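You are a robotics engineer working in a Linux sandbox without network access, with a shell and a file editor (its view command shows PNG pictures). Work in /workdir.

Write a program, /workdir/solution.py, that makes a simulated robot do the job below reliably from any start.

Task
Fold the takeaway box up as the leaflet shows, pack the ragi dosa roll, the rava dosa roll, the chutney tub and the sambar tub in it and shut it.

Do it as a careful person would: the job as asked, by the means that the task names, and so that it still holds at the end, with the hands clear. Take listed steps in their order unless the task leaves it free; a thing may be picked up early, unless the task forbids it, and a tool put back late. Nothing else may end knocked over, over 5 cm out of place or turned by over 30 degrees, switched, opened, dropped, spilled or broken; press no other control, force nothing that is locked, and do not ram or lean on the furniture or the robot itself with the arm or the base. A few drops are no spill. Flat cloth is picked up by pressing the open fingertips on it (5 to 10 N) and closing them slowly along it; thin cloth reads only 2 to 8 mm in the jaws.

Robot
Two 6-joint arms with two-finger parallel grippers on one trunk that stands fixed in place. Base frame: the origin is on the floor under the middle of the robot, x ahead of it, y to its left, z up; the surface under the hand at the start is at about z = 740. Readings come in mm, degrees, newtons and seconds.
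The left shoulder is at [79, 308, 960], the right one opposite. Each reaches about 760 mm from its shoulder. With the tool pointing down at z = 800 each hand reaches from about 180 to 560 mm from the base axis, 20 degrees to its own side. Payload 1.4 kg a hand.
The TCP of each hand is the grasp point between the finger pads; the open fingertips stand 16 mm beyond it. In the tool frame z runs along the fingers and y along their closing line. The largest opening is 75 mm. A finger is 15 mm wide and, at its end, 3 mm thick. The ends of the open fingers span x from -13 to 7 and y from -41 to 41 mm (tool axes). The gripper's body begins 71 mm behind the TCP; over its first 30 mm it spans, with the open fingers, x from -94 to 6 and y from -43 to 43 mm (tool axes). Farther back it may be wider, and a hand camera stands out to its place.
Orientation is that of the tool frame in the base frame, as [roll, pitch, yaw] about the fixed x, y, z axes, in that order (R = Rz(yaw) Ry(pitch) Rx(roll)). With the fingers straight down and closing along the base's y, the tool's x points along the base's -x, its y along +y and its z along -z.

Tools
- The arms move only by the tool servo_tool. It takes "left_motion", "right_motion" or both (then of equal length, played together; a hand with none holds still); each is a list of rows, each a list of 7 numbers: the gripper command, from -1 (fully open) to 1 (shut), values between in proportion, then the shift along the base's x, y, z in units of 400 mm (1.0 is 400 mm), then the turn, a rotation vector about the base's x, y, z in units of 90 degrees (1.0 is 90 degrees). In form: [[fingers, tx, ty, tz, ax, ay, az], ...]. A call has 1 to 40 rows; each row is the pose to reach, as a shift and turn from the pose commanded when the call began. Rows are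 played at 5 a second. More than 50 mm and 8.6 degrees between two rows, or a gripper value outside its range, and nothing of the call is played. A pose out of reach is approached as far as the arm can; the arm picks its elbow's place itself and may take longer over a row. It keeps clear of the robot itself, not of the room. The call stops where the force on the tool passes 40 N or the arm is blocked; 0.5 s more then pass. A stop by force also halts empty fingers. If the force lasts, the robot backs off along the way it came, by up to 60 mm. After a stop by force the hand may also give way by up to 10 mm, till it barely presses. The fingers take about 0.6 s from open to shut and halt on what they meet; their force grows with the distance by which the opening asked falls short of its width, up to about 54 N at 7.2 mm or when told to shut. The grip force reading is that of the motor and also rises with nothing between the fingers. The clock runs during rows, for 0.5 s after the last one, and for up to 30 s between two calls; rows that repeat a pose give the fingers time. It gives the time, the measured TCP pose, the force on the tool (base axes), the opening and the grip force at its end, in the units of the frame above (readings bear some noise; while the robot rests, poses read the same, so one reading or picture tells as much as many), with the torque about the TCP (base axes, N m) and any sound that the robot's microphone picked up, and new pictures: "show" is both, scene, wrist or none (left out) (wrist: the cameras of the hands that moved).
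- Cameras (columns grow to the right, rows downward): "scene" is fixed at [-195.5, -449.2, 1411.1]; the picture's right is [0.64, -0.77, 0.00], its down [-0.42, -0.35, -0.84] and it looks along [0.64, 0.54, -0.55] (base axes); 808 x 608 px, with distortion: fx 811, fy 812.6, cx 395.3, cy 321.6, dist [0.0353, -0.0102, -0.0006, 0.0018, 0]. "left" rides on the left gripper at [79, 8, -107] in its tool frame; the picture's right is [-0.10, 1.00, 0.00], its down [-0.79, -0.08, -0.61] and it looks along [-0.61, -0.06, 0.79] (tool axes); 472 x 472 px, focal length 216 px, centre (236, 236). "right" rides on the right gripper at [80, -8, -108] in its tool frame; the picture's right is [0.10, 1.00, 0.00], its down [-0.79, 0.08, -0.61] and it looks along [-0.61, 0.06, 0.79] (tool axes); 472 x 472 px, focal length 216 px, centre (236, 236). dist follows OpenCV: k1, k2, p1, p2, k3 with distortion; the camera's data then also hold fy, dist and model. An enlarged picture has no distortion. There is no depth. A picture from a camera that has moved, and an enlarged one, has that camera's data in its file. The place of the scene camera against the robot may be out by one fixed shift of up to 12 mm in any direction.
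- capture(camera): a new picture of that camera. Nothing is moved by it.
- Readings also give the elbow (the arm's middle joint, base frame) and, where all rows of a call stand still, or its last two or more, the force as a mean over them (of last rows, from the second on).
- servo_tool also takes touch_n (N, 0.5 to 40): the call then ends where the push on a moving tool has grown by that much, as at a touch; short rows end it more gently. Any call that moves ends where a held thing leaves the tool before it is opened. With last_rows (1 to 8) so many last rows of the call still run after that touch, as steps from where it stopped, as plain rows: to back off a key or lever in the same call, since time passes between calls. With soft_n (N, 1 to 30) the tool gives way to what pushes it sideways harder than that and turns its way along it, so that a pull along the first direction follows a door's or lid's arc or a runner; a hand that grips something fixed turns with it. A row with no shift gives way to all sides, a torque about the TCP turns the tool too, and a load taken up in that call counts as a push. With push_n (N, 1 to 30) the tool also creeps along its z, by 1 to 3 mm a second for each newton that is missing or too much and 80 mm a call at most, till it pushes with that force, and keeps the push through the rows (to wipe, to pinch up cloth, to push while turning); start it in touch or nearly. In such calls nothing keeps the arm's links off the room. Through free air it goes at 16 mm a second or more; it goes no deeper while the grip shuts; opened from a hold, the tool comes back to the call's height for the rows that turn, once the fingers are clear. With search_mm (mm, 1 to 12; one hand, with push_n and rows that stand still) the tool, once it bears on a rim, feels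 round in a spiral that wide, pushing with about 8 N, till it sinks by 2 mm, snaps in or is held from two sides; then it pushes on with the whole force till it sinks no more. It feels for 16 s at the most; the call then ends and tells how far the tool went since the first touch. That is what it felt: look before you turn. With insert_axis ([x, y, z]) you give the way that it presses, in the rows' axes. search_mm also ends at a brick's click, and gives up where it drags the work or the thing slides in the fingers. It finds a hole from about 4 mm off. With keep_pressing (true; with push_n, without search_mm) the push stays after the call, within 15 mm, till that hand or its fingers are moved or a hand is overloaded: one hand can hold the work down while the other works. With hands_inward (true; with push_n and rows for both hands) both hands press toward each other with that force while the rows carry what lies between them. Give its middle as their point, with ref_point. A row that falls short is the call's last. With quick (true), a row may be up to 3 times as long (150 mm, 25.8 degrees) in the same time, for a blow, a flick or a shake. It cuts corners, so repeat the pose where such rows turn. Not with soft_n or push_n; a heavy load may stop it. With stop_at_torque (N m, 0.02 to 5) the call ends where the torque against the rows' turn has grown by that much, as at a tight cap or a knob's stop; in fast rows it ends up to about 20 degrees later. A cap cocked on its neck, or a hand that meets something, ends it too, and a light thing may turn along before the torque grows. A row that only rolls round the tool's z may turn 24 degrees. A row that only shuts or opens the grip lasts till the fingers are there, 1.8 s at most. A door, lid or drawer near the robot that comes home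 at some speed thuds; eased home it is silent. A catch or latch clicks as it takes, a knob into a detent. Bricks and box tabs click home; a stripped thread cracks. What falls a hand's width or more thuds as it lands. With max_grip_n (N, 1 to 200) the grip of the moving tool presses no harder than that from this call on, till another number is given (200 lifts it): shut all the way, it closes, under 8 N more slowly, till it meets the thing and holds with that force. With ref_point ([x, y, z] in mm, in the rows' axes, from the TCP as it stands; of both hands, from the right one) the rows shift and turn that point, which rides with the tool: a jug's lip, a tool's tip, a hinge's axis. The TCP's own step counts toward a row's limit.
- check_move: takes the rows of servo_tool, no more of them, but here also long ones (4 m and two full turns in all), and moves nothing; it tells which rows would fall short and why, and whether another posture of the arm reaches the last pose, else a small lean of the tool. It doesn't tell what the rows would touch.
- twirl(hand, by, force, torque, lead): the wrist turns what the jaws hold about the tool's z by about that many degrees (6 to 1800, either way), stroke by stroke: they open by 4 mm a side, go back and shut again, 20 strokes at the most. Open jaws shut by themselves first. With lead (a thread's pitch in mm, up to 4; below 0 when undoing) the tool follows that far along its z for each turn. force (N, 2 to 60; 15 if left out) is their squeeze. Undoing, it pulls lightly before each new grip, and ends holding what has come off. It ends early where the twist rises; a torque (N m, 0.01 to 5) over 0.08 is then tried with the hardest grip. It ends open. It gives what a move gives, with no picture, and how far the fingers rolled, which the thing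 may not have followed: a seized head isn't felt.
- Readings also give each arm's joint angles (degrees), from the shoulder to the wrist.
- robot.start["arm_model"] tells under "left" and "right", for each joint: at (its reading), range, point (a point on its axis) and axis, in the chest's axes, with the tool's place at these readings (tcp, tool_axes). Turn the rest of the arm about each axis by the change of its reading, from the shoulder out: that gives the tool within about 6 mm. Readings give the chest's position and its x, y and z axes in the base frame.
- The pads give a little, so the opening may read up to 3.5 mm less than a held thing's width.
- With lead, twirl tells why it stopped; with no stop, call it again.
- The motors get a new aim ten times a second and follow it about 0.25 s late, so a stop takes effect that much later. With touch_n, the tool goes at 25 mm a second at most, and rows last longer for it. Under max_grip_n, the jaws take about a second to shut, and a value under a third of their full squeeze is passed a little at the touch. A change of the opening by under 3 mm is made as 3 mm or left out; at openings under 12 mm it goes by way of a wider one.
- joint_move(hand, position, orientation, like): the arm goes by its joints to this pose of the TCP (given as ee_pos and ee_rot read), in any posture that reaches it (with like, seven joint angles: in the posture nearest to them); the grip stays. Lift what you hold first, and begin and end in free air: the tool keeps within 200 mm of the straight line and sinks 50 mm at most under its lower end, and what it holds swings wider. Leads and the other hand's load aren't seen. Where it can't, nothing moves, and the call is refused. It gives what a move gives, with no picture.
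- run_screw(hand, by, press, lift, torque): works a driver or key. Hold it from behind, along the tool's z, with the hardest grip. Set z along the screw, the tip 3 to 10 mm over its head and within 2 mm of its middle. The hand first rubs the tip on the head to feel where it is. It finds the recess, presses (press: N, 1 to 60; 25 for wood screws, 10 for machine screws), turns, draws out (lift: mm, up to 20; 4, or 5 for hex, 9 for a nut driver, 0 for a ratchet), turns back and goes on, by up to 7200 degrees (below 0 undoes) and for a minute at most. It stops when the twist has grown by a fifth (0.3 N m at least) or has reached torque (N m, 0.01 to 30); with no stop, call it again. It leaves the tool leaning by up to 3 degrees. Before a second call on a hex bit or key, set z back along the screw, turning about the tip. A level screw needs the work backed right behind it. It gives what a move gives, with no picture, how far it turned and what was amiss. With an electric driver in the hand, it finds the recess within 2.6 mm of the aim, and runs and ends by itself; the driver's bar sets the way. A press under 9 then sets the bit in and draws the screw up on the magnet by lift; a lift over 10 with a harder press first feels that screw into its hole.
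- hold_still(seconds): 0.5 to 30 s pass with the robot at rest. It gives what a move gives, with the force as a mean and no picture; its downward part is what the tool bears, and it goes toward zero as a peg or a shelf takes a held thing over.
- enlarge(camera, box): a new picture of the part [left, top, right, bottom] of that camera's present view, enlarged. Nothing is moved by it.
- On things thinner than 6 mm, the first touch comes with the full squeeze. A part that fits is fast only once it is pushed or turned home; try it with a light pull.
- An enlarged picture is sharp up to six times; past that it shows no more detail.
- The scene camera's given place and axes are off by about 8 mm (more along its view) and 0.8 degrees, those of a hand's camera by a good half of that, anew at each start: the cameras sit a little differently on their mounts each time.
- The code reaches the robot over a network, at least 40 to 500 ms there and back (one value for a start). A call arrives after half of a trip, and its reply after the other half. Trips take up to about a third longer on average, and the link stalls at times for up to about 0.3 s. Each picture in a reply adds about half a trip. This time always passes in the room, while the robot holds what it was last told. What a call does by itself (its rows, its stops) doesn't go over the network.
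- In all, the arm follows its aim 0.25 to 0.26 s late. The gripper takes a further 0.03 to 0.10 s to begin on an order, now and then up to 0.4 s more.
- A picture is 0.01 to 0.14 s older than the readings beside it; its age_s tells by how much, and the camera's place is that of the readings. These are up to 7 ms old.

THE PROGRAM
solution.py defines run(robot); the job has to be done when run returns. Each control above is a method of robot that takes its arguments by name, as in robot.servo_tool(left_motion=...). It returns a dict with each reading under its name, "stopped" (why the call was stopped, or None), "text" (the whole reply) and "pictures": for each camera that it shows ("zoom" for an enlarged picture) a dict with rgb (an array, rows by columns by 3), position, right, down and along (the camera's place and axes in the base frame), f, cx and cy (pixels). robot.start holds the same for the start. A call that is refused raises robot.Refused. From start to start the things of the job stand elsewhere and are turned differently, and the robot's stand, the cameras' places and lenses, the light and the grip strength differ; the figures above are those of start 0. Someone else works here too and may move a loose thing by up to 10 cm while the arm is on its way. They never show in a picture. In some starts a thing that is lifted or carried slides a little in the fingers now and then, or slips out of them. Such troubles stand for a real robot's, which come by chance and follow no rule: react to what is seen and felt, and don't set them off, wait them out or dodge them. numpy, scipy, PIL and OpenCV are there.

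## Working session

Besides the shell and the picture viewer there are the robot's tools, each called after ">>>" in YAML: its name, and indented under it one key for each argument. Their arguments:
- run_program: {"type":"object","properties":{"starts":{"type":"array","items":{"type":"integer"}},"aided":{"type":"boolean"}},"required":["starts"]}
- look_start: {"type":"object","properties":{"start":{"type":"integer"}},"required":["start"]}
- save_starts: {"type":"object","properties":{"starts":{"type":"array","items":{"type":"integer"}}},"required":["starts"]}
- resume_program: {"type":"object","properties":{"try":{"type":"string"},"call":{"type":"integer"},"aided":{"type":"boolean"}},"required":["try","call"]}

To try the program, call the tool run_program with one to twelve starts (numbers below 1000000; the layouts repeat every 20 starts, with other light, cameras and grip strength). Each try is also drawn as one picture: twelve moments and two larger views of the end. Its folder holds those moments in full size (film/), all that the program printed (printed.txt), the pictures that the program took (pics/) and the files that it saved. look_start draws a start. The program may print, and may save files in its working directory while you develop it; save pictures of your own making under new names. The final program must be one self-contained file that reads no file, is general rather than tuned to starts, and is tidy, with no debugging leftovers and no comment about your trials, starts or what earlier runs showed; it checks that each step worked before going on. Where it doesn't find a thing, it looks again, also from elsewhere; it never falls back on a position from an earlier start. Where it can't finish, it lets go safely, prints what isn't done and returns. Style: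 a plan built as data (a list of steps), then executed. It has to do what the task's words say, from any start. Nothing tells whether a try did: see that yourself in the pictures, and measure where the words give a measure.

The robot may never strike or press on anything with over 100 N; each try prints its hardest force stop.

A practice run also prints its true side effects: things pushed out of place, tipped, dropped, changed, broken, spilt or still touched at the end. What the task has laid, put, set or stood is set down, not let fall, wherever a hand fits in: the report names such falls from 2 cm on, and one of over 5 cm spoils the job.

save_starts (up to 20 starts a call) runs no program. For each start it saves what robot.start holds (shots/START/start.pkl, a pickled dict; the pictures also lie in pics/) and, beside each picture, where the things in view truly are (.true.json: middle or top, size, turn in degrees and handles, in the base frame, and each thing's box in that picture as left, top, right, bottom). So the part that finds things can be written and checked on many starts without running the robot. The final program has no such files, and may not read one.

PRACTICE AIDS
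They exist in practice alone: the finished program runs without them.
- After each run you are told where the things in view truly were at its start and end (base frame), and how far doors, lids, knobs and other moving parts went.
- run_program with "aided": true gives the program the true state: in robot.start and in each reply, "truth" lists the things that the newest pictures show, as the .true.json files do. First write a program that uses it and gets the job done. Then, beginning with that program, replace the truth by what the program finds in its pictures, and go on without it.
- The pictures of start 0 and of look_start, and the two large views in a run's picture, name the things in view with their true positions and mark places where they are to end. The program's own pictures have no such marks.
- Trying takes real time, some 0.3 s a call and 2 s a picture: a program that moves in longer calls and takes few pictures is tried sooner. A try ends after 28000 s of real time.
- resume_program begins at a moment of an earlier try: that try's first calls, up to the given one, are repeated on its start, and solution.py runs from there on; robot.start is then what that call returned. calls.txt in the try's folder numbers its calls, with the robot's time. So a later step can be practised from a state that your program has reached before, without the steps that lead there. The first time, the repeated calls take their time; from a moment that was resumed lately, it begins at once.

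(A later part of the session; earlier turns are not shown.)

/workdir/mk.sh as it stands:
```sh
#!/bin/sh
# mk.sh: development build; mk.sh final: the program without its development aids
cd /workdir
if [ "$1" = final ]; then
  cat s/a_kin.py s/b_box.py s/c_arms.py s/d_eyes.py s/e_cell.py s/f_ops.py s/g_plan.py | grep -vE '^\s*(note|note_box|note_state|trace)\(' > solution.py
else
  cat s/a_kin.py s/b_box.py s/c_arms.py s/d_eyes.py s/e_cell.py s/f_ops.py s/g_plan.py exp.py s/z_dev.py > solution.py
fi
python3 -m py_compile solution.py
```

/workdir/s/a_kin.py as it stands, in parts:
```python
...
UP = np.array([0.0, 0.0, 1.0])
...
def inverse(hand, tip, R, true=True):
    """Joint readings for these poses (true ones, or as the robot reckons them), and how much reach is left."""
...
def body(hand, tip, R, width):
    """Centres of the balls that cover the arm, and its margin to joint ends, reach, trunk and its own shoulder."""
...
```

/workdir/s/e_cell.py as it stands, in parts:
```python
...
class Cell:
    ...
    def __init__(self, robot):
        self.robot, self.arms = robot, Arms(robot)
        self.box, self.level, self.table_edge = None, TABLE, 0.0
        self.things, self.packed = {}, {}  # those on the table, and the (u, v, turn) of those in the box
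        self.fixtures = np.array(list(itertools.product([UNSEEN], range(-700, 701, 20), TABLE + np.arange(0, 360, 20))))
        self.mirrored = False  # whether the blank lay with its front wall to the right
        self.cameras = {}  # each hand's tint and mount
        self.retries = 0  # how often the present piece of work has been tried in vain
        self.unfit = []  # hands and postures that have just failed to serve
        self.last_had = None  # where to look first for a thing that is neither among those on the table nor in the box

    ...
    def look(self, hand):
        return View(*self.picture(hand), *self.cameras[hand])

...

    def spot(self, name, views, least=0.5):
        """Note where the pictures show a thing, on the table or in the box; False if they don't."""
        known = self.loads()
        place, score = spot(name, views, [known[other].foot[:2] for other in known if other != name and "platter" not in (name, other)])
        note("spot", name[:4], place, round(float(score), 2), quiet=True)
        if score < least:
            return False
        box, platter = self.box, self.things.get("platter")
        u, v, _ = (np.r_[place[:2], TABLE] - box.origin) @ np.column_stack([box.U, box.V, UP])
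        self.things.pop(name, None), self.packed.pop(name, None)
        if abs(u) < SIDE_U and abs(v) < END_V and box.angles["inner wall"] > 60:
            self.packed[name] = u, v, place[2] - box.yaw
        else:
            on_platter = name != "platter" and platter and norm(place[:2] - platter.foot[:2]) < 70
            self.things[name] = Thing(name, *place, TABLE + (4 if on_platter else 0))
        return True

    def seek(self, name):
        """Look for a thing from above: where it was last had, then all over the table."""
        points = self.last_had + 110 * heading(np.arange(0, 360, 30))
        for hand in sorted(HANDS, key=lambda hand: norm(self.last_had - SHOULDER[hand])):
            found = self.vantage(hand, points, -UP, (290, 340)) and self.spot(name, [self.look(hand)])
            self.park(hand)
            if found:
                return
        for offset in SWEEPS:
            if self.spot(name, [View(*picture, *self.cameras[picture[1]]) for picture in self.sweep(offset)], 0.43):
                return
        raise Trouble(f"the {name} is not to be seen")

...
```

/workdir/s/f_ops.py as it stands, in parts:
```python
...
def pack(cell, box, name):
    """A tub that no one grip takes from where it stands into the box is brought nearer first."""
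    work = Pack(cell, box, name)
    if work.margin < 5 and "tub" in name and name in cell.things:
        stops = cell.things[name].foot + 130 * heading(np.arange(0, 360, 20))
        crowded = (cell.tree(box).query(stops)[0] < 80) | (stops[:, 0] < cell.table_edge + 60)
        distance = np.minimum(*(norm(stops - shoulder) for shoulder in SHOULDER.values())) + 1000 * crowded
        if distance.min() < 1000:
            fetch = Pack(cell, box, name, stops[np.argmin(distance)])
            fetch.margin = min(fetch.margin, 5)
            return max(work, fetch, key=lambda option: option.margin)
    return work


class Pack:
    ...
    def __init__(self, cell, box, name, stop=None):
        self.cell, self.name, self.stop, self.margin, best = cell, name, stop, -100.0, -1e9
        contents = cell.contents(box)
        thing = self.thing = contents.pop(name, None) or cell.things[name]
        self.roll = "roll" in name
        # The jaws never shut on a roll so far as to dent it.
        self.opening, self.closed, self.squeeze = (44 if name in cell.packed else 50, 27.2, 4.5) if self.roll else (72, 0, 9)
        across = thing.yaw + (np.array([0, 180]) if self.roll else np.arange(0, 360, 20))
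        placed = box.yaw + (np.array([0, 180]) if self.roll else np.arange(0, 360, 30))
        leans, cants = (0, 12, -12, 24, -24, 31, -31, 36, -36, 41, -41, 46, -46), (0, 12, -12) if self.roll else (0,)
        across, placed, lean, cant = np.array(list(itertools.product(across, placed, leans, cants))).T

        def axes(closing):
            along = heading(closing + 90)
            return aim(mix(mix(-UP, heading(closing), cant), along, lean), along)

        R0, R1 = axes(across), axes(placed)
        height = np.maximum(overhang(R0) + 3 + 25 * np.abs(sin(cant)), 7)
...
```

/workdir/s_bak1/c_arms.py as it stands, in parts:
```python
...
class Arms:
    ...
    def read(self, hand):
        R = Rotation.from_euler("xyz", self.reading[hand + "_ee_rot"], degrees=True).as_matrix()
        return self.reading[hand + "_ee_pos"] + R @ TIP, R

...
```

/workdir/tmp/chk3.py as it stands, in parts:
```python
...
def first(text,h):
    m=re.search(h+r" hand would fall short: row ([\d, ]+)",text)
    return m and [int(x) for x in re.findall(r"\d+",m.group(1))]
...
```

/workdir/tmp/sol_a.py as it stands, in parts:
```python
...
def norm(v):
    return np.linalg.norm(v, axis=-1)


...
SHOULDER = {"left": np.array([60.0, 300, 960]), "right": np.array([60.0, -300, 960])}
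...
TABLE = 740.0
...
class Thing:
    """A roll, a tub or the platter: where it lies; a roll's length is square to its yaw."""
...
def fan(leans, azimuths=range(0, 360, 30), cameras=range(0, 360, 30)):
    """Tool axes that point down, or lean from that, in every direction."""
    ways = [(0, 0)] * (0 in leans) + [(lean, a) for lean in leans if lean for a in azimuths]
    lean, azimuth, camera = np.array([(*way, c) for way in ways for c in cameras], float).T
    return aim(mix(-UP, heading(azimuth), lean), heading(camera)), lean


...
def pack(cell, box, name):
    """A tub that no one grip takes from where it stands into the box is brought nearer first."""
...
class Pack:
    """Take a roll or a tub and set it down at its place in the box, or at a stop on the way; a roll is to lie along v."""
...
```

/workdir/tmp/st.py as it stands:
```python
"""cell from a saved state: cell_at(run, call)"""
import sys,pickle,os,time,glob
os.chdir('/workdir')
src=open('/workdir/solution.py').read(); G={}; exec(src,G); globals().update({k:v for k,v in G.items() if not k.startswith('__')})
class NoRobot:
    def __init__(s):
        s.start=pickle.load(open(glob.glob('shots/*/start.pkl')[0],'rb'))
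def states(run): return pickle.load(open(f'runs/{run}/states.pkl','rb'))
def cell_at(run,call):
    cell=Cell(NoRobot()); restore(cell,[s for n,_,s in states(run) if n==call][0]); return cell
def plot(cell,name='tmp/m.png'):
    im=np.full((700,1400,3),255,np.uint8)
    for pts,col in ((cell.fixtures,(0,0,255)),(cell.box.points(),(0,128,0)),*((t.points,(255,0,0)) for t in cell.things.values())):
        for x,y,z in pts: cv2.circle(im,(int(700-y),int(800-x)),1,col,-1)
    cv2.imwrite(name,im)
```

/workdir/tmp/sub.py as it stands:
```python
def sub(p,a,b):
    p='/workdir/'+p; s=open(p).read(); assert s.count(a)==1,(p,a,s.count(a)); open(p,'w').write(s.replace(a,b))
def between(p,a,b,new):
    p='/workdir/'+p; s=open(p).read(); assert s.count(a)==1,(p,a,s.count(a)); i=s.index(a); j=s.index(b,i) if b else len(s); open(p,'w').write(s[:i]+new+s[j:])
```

```bash
cd /workdir; grep -n "^def spot" -A48 s/d_eyes.py; cat s/a_kin.py | sed -n 60,192p; cat > tmp/t174.py <<'E'
exec(open('/workdir/tmp/st.py').read())
print([(n,t) for n,t,_ in states('108_start174')][-8:])
cell=cell_at('108_start174',664)
print(cell.table_edge, {n:t.foot for n,t in cell.things.items()})
plot(cell)
w=Pack(cell,cell.box,'chutney tub'); print(w.margin,w.hand,w.pick[1][:,2])
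w=pack(cell,cell.box,'chutney tub'); print(w.margin,w.hand,w.stop,w.pick[1][:,2])
R,lean=fan((0,12,24,31,36,41,46,55),range(0,360,20),range(0,360,20))
tip=cell.things['chutney tub'].foot+UP*10
m=inverse('left',tip+0*R[:,0],R)[1]
for l in np.unique(lean): print(l, m[lean==l].max(), body('left',tip,R[lean==l],72)[1].max())
E
python3 tmp/t174.py
```

```text
389:def spot(name, views, taken):
390-    """Where the pictures show a thing, as (x, y, yaw), and how surely."""
391-    size, height, marks = LOOKS[name]
392-    pairs = [(from_above(views, lambda view: sum(k * view.like(colour) for colour, k in weights.items()), TABLE + height),
393-              stencil(size[1] * 0.6 + 25, shape)) for weights, shape in marks]
394-    pose, score = match(pairs, [0] if size is TUB else range(0, 180, 8), taken)
395-    return (pose, score) if size is TUB else match(pairs, pose[2] + np.arange(-6, 6.1, 1.5), taken)
396-
397-
398-def read_table(views, taken):
399-    """The x of the table's near edge, and points on whatever stands up behind the things that are known."""
400-    table = from_above(views, lambda view: view.like("table"), TABLE) > 0.4
401-    table = cv2.morphologyEx(table.astype(np.uint8), cv2.MORPH_OPEN, np.ones((3, 3)))
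402-    labels, stats = cv2.connectedComponentsWithStats(table)[1:3]
403-    table = table * (stats[labels, cv2.CC_STAT_AREA] > 1500)
404-    top = cv2.fillConvexPoly(np.zeros_like(table), cv2.convexHull(cv2.findNonZero(table)), 1)
405-    edge = GRID[np.argmax(top.sum(axis=1) > 0.6 * top.sum(axis=1).max()), 0, 0]
406-    strange = cv2.erode(top, np.ones((9, 9))) & (1 - table) & (GRID[..., 0] > edge + 250)
407-    strange = cv2.morphologyEx(strange & (cKDTree(taken[:, :2]).query(GRID)[0] > 14), cv2.MORPH_OPEN, np.ones((9, 9)))
408-    columns = np.nonzero(strange.any(axis=0))[0][::3]
409-    foot = np.c_[GRID[np.argmax(strange[:, columns], axis=0), columns], np.full(len(columns), TABLE)]
410-    return edge, np.vstack([foot + rise * np.array([0.3, 0, 1]) for rise in range(0, 300, 15)])


def aim(z, x):
    """Tool axes with the fingers along z and the camera toward x."""
    z, x = np.broadcast_arrays(unit(z), x)
    x = unit(x - times(dot(x, z), z))
    return np.stack([x, np.cross(z, x), z], axis=-1)


# -------------------------------------------------------------------- arms

HANDS = ("left", "right")
OTHER = {"left": "right", "right": "left"}
SHOULDER = {"left": np.array([60.0, 300, 960]), "right": np.array([60.0, -300, 960])}
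OFFSET, UPPER_ARM, FOREARM, WRIST, CRANK = 20.0, 264.0, 252.2, 73.9, np.radians(13.8)
HAND = np.array([44.0, 0, 182.4])
TIP = np.array([0, 0, 16.0])
OPEN = 75.0
LIMITS = np.radians([[-110, 110], [-88, 118], [-90, 170], [-88, 88], [-88, 88], [-118, 118]])
STIFFNESS = np.array([280.0, 300, 280, 17, 15, 10])
FLEX = np.array([0.25, 0.25, 0.25, 0.1, 0.1, 0.1])  # share of a joint's lag by which its link bends unseen
ZEROS = {hand: np.zeros(6) for hand in HANDS}  # how far each joint stands beyond its reading, as the cameras tell
TRUNK = np.array([[(30, 0, 864), (140, 420, 28)], [(30, 0, 790), (128, 150, 60)]])  # chest and stand: middle, half size
BARRED = {hand: [] for hand in HANDS}  # postures that have not served in the present step

# Balls that cover a hand: x, y, distance behind the tips, radius, and the
# radius that the robot's own collision check keeps free.
FINGER_BALLS = np.array([(0, 2, 6, 6, 8), (-3, 3, 18, 9, 10), (-9, 3, 33, 12, 15), (-22, 6, 60, 17, 24),
                         (3, 2, 36, 9, 9), (6, 3, 56, 12, 12), (-8, 8, 72, 15, 15), (-55, 12, 80, 19, 20)], float)
BODY_BALLS = np.array([(-20, 20, 104, 25, 28), (-20, -20, 104, 25, 28), (-68, 20, 104, 26, 28),
                       (-68, -20, 104, 26, 28), (-44, 0, 145, 34, 34), (-44, 0, 185, 40, 42),
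                       (80, 0, 123, 25, 26), (45, 0, 143, 12, 12), (15, 0, 160, 12, 12)], float)
JAW_SIDE = np.r_[np.tile([1, -1], len(FINGER_BALLS)), np.zeros(len(BODY_BALLS))]
HAND_BALLS = np.vstack([ball * [1, side, 1, 1, 1] for ball in FINGER_BALLS for side in (1, -1)] + [BODY_BALLS])
# Balls that cover the forearm: how far from the elbow, how far above the line to the wrist, and the same two radii.
FOREARM_BALLS = np.array([(252, 0, 54, 54), (180, 10, 40, 50), (110, 20, 40, 60), (30, 30, 50, 72), (0, 0, 50, 50)], float)
ARM_RADII = np.vstack([(40, 40), FOREARM_BALLS[:, 2:], [(36, 36)] * 3])  # wrist motor, forearm, upper arm
BEHIND = np.r_[HAND_BALLS[:, 2], [200] * len(ARM_RADII)]
RADII, GUARD_RADII = np.vstack([HAND_BALLS[:, 3:], ARM_RADII]).T


def inverse(hand, tip, R, true=True):
    """Joint readings for these poses (true ones, or as the robot reckons them), and how much reach is left."""
    d = tip - R @ HAND - SHOULDER[hand]
    azimuth = np.arctan2(d[..., 1], d[..., 0])
    out = heading(np.degrees(azimuth))
    side = np.cross(UP, out)
    z, x = R[..., 2], R[..., 0]
    link = unit(z - times(dot(z, side), side))
    d = d - WRIST * link - OFFSET * out
    span = norm(d)
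    rise = np.arctan2(d[..., 2], dot(d, out)) + np.arccos(
        np.clip((UPPER_ARM ** 2 + span ** 2 - FOREARM ** 2) / (2 * UPPER_ARM * span), -1, 1))
    fore = np.arctan2(d[..., 2] - UPPER_ARM * np.sin(rise), dot(d, out) - UPPER_ARM * np.cos(rise))
    pitch = (fore - np.arctan2(link[..., 2], dot(link, out)) - CRANK + np.pi) % (2 * np.pi) - np.pi
    x0 = np.cross(side, link)
    q = [azimuth, np.pi / 2 - rise, rise - fore + CRANK, pitch, np.arcsin(np.clip(dot(z, side), -1, 1)),
         np.arctan2(dot(np.cross(x0, x), z), dot(x0, x))]
    return np.stack(q, axis=-1) - true * ZEROS[hand], UPPER_ARM + FOREARM - span


def forward(hand, q, true=True):
    """Tip, tool axes, and a point on each joint's axis with that axis."""
    q = np.moveaxis(np.degrees(q + true * ZEROS[hand]), -1, 0)
    out = heading(q[0])
    side = np.cross(UP, out)
    fore = 90 - q[1] - q[2] + np.degrees(CRANK)
    link = mix(out, UP, 90 - q[1] - q[2] - q[3])
    shoulder = SHOULDER[hand] + OFFSET * out
    elbow = shoulder + UPPER_ARM * mix(out, UP, 90 - q[1])
    pitch = elbow + FOREARM * mix(out, UP, fore)
    wrist = pitch + WRIST * link
    z, x0 = mix(link, side, q[4]), np.cross(side, link)
    R = aim(z, mix(x0, np.cross(z, x0), q[5]))
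    points = np.stack(np.broadcast_arrays(SHOULDER[hand], shoulder, elbow, pitch, wrist, wrist), axis=-2)
    axes = np.stack(np.broadcast_arrays(UP, side, side, side, -x0, z), axis=-2)
    return wrist + R @ HAND, R, points, axes


def levers(hand, q, at):
    """Joint torques (N m) for each newton along x, y and z at a point."""
    _, _, points, axes = forward(hand, q)
    return np.cross(axes, np.asarray(at)[..., None, :] - points) / 1000


def pushing(hand, tip, R, force, at=None):
    """The pose to command so that the soft arm, held at this pose, pushes with this force."""
    q, _ = inverse(hand, tip, R)
    torque = dot(levers(hand, q, tip if at is None else at), np.asarray(force, float)[..., None, :])
    return forward(hand, q + torque / STIFFNESS * (1 + FLEX))[:2]


def overhang(R, way=-UP):
    """How far the foremost corner of the shut fingers lies beyond their tip, downward or in some other direction."""
    x, y = R[..., 0] @ way, R[..., 1] @ way
    return np.maximum(7 * x, -13 * x) + 3 * np.abs(y)


def body(hand, tip, R, width):
    """Centres of the balls that cover the arm, and its margin to joint ends, reach, trunk and its own shoulder."""
    q, reach = inverse(hand, tip, R)
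    _, _, points, axes = forward(hand, q)
    local = HAND_BALLS[:, :3] * [1, 1, -1] + times(times(np.asarray(width) / 2, JAW_SIDE), np.array([0, 1, 0]))
    on_hand = np.asarray(tip)[..., None, :] + local @ np.swapaxes(R, -1, -2)
    shoulder, elbow, pitch = (points[..., joint, :] for joint in (1, 2, 3))
    along = unit(pitch - elbow)
    on_arm = [points[..., 4, :] + 66 * axes[..., 4, :],
              *(elbow + far * along + high * np.cross(along, axes[..., 2, :]) for far, high in FOREARM_BALLS[:, :2]),
              *(shoulder + (elbow - shoulder) * k for k in (0.85, 0.68, 0.5))]
    balls = np.concatenate([on_hand, np.stack(on_arm, axis=-2)], axis=-2)
    margins = [reach, 2 * np.degrees(np.minimum(q - LIMITS[:, 0], LIMITS[:, 1] - q)).min(axis=-1),
               (norm(on_hand - shoulder[..., None, :]) - HAND_BALLS[:, 4]).min(axis=-1) - 50]
    margins += [(norm(np.maximum(np.abs(balls - middle) - half, 0)) - GUARD_RADII).min(axis=-1) - 15 for middle, half in TRUNK]
    margins += [np.degrees(norm(q - barred)) - 8 for barred in BARRED[hand]]
    return balls, np.minimum.reduce(margins)


def arm_gap(balls, others):
    """Room between one arm in each of its poses and the other in the worst of its poses."""
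    flat, gaps = balls.reshape(-1, 3), np.inf
    for other in others.reshape(-1, len(RADII), 3):
        squares = dot(flat, flat) + dot(other, other)[:, None] - 2 * other @ flat.T
        gaps = np.minimum(gaps, (np.sqrt(np.abs(squares)) - GUARD_RADII[:, None]).min(axis=0))
    return (gaps.reshape(balls.shape[:-1]) - GUARD_RADII).min(axis=-1) - 12


def clearance(balls, tree, skip_fingertips=False):
    """Room between an arm and a cloud of points."""
    room = np.full(balls.shape[:-2], 45.0)
    for part in (RADII < 20) & (BEHIND > 25 * skip_fingertips), (RADII >= 20) & (RADII < 30), RADII >= 30:
        distances = tree.query(balls[..., part, :], distance_upper_bound=RADII[part].max() + 45)[0]
        room = np.minimum(room, (distances - RADII[part]).min(axis=-1))
    return room
[(585, 'pack the rava dosa roll'), (607, 'pack the chutney tub'), (625, 'pack the chutney tub'), (664, 'pack the chutney tub'), (676, 'pack the chutney tub'), (688, 'pack the chutney tub'), (700, 'pack the chutney tub'), (712, 'pack the chutney tub')]
144.0 {'platter': array([ 436.1, -410.7,  740. ]), 'sambar tub': array([336. , 462.7, 740. ]), 'chutney tub': array([173.5, 404. , 740. ])}
-43.15227669889586 left [-0.7  0.1 -0.7]
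-43.15227669889586 left None [-0.7  0.1 -0.7]
0.0 414.99513960129224 -29.63838602513698
12.0 466.92906030075625 -18.665520251827047
24.0 507.2885546369908 -7.444990686999745
31.0 513.3056486865455 -1.5360925936260834
36.0 515.0155471580954 4.714262497907669
41.0 511.5293038371848 7.657960885991599
46.0 509.34110753161195 12.07420975347955
55.0 505.9281427804616 24.479956146606142
```

```bash
cd /workdir; cat > tmp/ed1.py <<'E'
import sys; sys.path.insert(0,'tmp')
from sub import sub
p='s/e_cell.py'
sub(p,"self.last_had = None  #","self.last_had = np.zeros(3)  #")
sub(p,"def spot(self, name, views, least=0.5):","def spot(self, name, views, least=0.5, within=np.inf):")
sub(p,"        if score < least:\n            return False","        if score < least or norm(place[:2] - self.last_had[:2]) > within:\n            return False")
sub(p,"self.spot(name, [self.look(hand)])","self.spot(name, [self.look(hand)], within=190)")
p='s/f_ops.py'
sub(p,'''is brought nearer first."""''','''is brought to a handier place first."""''')
sub(p,"distance = np.minimum(*(norm(stops - shoulder) for shoulder in SHOULDER.values())) + 1000 * crowded\n        if distance.min() < 1000:\n            fetch = Pack(cell, box, name, stops[np.argmin(distance)])",
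"awkward = np.abs(np.minimum(*(norm(stops - shoulder) for shoulder in SHOULDER.values())) - 360) + 1000 * crowded\n        if awkward.min() < 1000:\n            fetch = Pack(cell, box, name, stops[np.argmin(awkward)])")
sub(p,"leans, cants = (0, 12, -12, 24, -24, 31, -31, 36, -36, 41, -41, 46, -46), (0, 12, -12) if self.roll else (0,)",
"slants = (12, 24, 31, 36, 41, 46) + (() if stop is None else (52, 58, 64))\n        leans, cants = [0] + [s * slant for slant in slants for s in (1, -1)], (0, 12, -12) if self.roll else (0,)")
E
python3 tmp/ed1.py; ./mk.sh; cat > tmp/t174.py <<'E'
exec(open('/workdir/tmp/st.py').read())
cell=cell_at('108_start174',664)
for xy in [(173.5,404),(180,430),(190,380),(200,400),(170,500),(150,470),(210,330),(190,300),(680,560),(700,400),(620,660)]:
    cell.things['chutney tub']=Thing('chutney tub',*xy,0,TABLE)
    w=pack(cell,cell.box,'chutney tub'); print(xy,round(w.margin,1),w.hand,w.stop,w.pick[1][:,2],w.pick[1][:,0],w.pick[0]-w.thing.foot)
E
python3 tmp/t174.py; sed -n 598,610p s/f_ops.py
```

```text
(173.5, 404) -6.9 left [238.5 516.6 740. ] [-0.8  0.1 -0.6] [-0.6  0.1  0.8] [-7.9  1.4 13.2]
(180, 430) 0.8 left [245.  542.6 740. ] [-0.5 -0.6 -0.7] [-0.4 -0.5  0.7] [-3.8 -4.6 12.4]
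(190, 380) 5 left [212.6 508.  740. ] [-0.7  0.1 -0.7] [-0.7  0.1  0.7] [-5.9  1.  12.4]
(200, 400) 5 left [222.6 528.  740. ] [-0.7  0.1 -0.7] [-0.7  0.1  0.7] [-5.9  1.  12.4]
(170, 500) 25.7 left None [ 0. -0. -1.] [ 0.6 -0.8  0. ] [0. 0. 7.]
(150, 470) 6.1 left None [-0.3 -0.4 -0.9] [-0.6 -0.7  0.5] [-1.6 -1.9  9.7]
(210, 330) 5 left [340. 330. 740.] [-0.6  0.3 -0.8] [-0.7  0.4  0.7] [-4.   2.3 11.5]
(190, 300) 5 left [320. 300. 740.] [-0.7  0.1 -0.7] [-0.7  0.1  0.7] [-5.9  1.  12.4]
(680, 560) 3.9 left [557.8 515.5 740. ] [ 0.6  0.4 -0.7] [-0.6 -0.3 -0.7] [5.2 3.  8. ]
(700, 400) 5 left [570. 400. 740.] [ 0.7 -0.1 -0.7] [-0.7  0.1 -0.7] [ 5.9 -1.   8. ]
(620, 660) 5 left [520.4 576.4 740. ] [ 0.6  0.4 -0.7] [-0.6 -0.3 -0.7] [5.2 3.  8. ]
            self.closed -= 3.1
            arms.go(hand, (None, None, self.closed), rest=5)
        note("  held %.1f %.1f" % (arms.width(hand), arms.grip(hand)), quiet=True)
        self.load = (self.thing.points[::3] - tip) @ R
        if not self.holding():
            arms.go(hand, (None, None, self.opening), rest=4, max_grip_n=200)
            raise Trouble(f"the {self.name} is not in the jaws")

    def holding(self):
        return self.cell.arms.grip(self.hand) > 1 and abs(self.cell.arms.width(self.hand) - self.thing.size[0] + 3) < 10

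    def set_down(self, tip, R):
        arms, hand = self.cell.arms, self.hand
```

```bash
cd /workdir; python3 - <<'E'
import sys; sys.path.insert(0,'tmp')
from sub import sub
sub('s/f_ops.py',"fetch.margin = min(fetch.margin, 5)","fetch.margin = min(fetch.margin + 12, 5)  # a last resort is tried even with no room to spare")
E
./mk.sh final; wc -l solution.py; python3 -m pyflakes solution.py 2>&1 | head; grep -n "note\b\|trace\|TRUTH\|true_angles\|pickle\|open(" solution.py; sed -n 1,60p solution.py; cat s/b_box.py
```

```text
2235 solution.py
python3.13: No module named pyflakes
"""Fold a takeaway box, pack two dosa rolls and two tubs in it, and shut it.

Lengths are in mm, angles in degrees (joint angles in radians), forces in N.
A hand's pose is the point between its fingertips and the tool's axes.
"""
import collections
import contextlib
import itertools
import re

import cv2
import numpy as np
from scipy.spatial import cKDTree
from scipy.spatial.transform import Rotation

# ---------------------------------------------------------------- geometry

UP = np.array([0.0, 0.0, 1.0])


def cos(degrees):
    return np.cos(np.radians(degrees))


def sin(degrees):
    return np.sin(np.radians(degrees))


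def wrap(degrees):
    return (degrees + 180) % 360 - 180


def dot(a, b):
    return np.sum(a * b, axis=-1)


def norm(v):
    return np.linalg.norm(v, axis=-1)


def unit(v):
    return np.asarray(v, float) / norm(v)[..., None]


def times(k, v):
    return np.asarray(k)[..., None] * v


def mix(a, b, degrees):
    """The direction that lies so many degrees from a toward b."""
    return times(cos(degrees), a) + times(sin(degrees), b)


def heading(degrees):
    return mix(np.array([1.0, 0, 0]), np.array([0, 1.0, 0]), degrees)


def turn(axis, degrees):
    return Rotation.from_rotvec(times(np.radians(degrees), unit(axis))).as_matrix()


# ----------------------------------------------------------------- the box

# In the box's frame u runs across and v toward the lid, from the middle of the base.
CARD = 3.0
SIDE_U, END_V, EAR_V, WALL = 91.6, 96.5, 93.2, 53.1
LID_V, FLAP_V, WING_U = 149.6, 332.8, 87.0


def panel_table():
    """name: (parent, point on the crease, direction away from the crease, outline), all as it lies flat."""
    def strip(u0, v0, u1, v1):
        return [(-u0, v0), (u0, v0), (u1, v1), (-u1, v1)]

    table = {
        "base": (None, (0, 0), (0, 1), strip(SIDE_U, -END_V, SIDE_U, END_V)),
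        "front wall": ("base", (0, -END_V), (0, -1), strip(93.5, -END_V, 93.5, -149.7)),
        "wall top": ("front wall", (0, -149.7), (0, -1), strip(89.5, -149.7, 89.5, -156.3)),
        "inner wall": ("wall top", (0, -156.3), (0, -1), strip(89.5, -156.3, 86.5, -207.5)),
        "back wall": ("base", (0, END_V), (0, 1), strip(92, END_V, 92, LID_V)),
        "lid": ("back wall", (0, LID_V), (0, 1), strip(WING_U, LID_V, WING_U, FLAP_V)),
        "lid flap": ("lid", (0, FLAP_V), (0, 1), strip(82, FLAP_V, 70, 377)),
    }
    for s, side in SIDES.items():
        table[f"{side} side"] = ("base", (s * SIDE_U, 0), (s, 0),
                                 [(s * SIDE_U, -94), (s * 144.8, -94), (s * 144.8, 94), (s * SIDE_U, 94)])
        wing = [(WING_U, 155), (110, 167), (125, 184), (133, 204), (133, 307), (WING_U, 325)]
        table[f"{side} lid wing"] = ("lid", (s * WING_U, 0), (s, 0), [(s * u, v) for u, v in wing])
        for t, end in ENDS.items():
            ear = [(95, EAR_V), (143, EAR_V), (143, 133), (133, 153), (95, 153)]
            table[f"{side} {end} ear"] = (f"{side} side", (0, t * EAR_V), (0, t), [(s * u, t * v) for u, v in ear])
    return table


SIDES, ENDS = {1: "right", -1: "left"}, {-1: "front", 1: "back"}
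PANELS = panel_table()
NAMES = list(PANELS)
PARENTS = [NAMES.index(parent or "base") for parent, _, _, _ in PANELS.values()]
CREASES = np.array([(*crease, 0.0) for _, crease, _, _ in PANELS.values()])
CREASE_LINES = np.array([(away[1], -away[0], 0.0) for _, _, away, _ in PANELS.values()])


def signs(name):
    """On which side of the base a panel hangs, along u and along v."""
    return np.sign(np.mean(PANELS[name][3], axis=0)).astype(int).tolist()


def spread(outline, step=10):
    """Points all over a convex outline."""
    outline = np.array(outline, np.float32)
    rim = [np.linspace(a, b, int(norm(b - a) / step) + 1, endpoint=False)
           for a, b in zip(outline, np.roll(outline, -1, axis=0))]
    grid = itertools.product(*(np.arange(lo + step, hi, step) for lo, hi in zip(outline.min(0), outline.max(0))))
    inside = [p for p in grid if cv2.pointPolygonTest(outline, (float(p[0]), float(p[1])), False) > 0]
    return np.vstack(rim + [np.reshape(inside, (-1, 2))])


PANEL_POINTS = {name: spread(panel[3]) for name, panel in PANELS.items()}


class Box:
    """Where the box stands and how far each panel is folded."""

    def __init__(self, x, y, yaw, level, angles=None):
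        self.origin, self.yaw, self.place = np.array([x, y, level], float), yaw, np.array([x, y, yaw], float)
        self.U, self.V = heading(yaw), heading(yaw + 90)
        self.angles, self.cache = {**dict.fromkeys(PANELS, 0.0), **(angles or {})}, None

    def moved(self, x, y, yaw):
        return Box(x, y, yaw, self.origin[2], self.angles)

    def folded(self, angles):
        return Box(*self.origin[:2], self.yaw, self.origin[2], {**self.angles, **angles})

    def at(self, u, v, z=0.0):
        return self.origin + times(u, self.U) + times(v, self.V) + times(z, UP)

    def frames(self):
        """For each panel, the shift and axes that take its flat (u, v, 0) into the room."""
        if self.cache is None:
            bends = turn(CREASE_LINES, [self.angles[name] for name in NAMES])
            shifts, axes = [self.origin + UP * CARD / 2], [np.column_stack([self.U, self.V, UP])]
            for parent, crease, bend in zip(PARENTS[1:], CREASES[1:], bends[1:]):
                axes.append(axes[parent] @ bend)
                shifts.append(shifts[parent] + (axes[parent] - axes[-1]) @ crease)
            self.cache = np.array(shifts), np.array(axes)
        return self.cache

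    def frame(self, name):
        return [part[NAMES.index(name)] for part in self.frames()]

    def on(self, name, flat):
        shift, axes = self.frame(name)
        return shift + np.asarray(flat, float) @ axes[:, :2].T

    def points(self, without=()):
        return np.vstack([self.on(name, PANEL_POINTS[name]) for name in PANELS if name not in without])

    def change_to(self, other):
        """Shift and turn that take points on this box to the same points on the other."""
        spin = turn(UP, other.yaw - self.yaw)
        return other.origin - spin @ self.origin, spin
```

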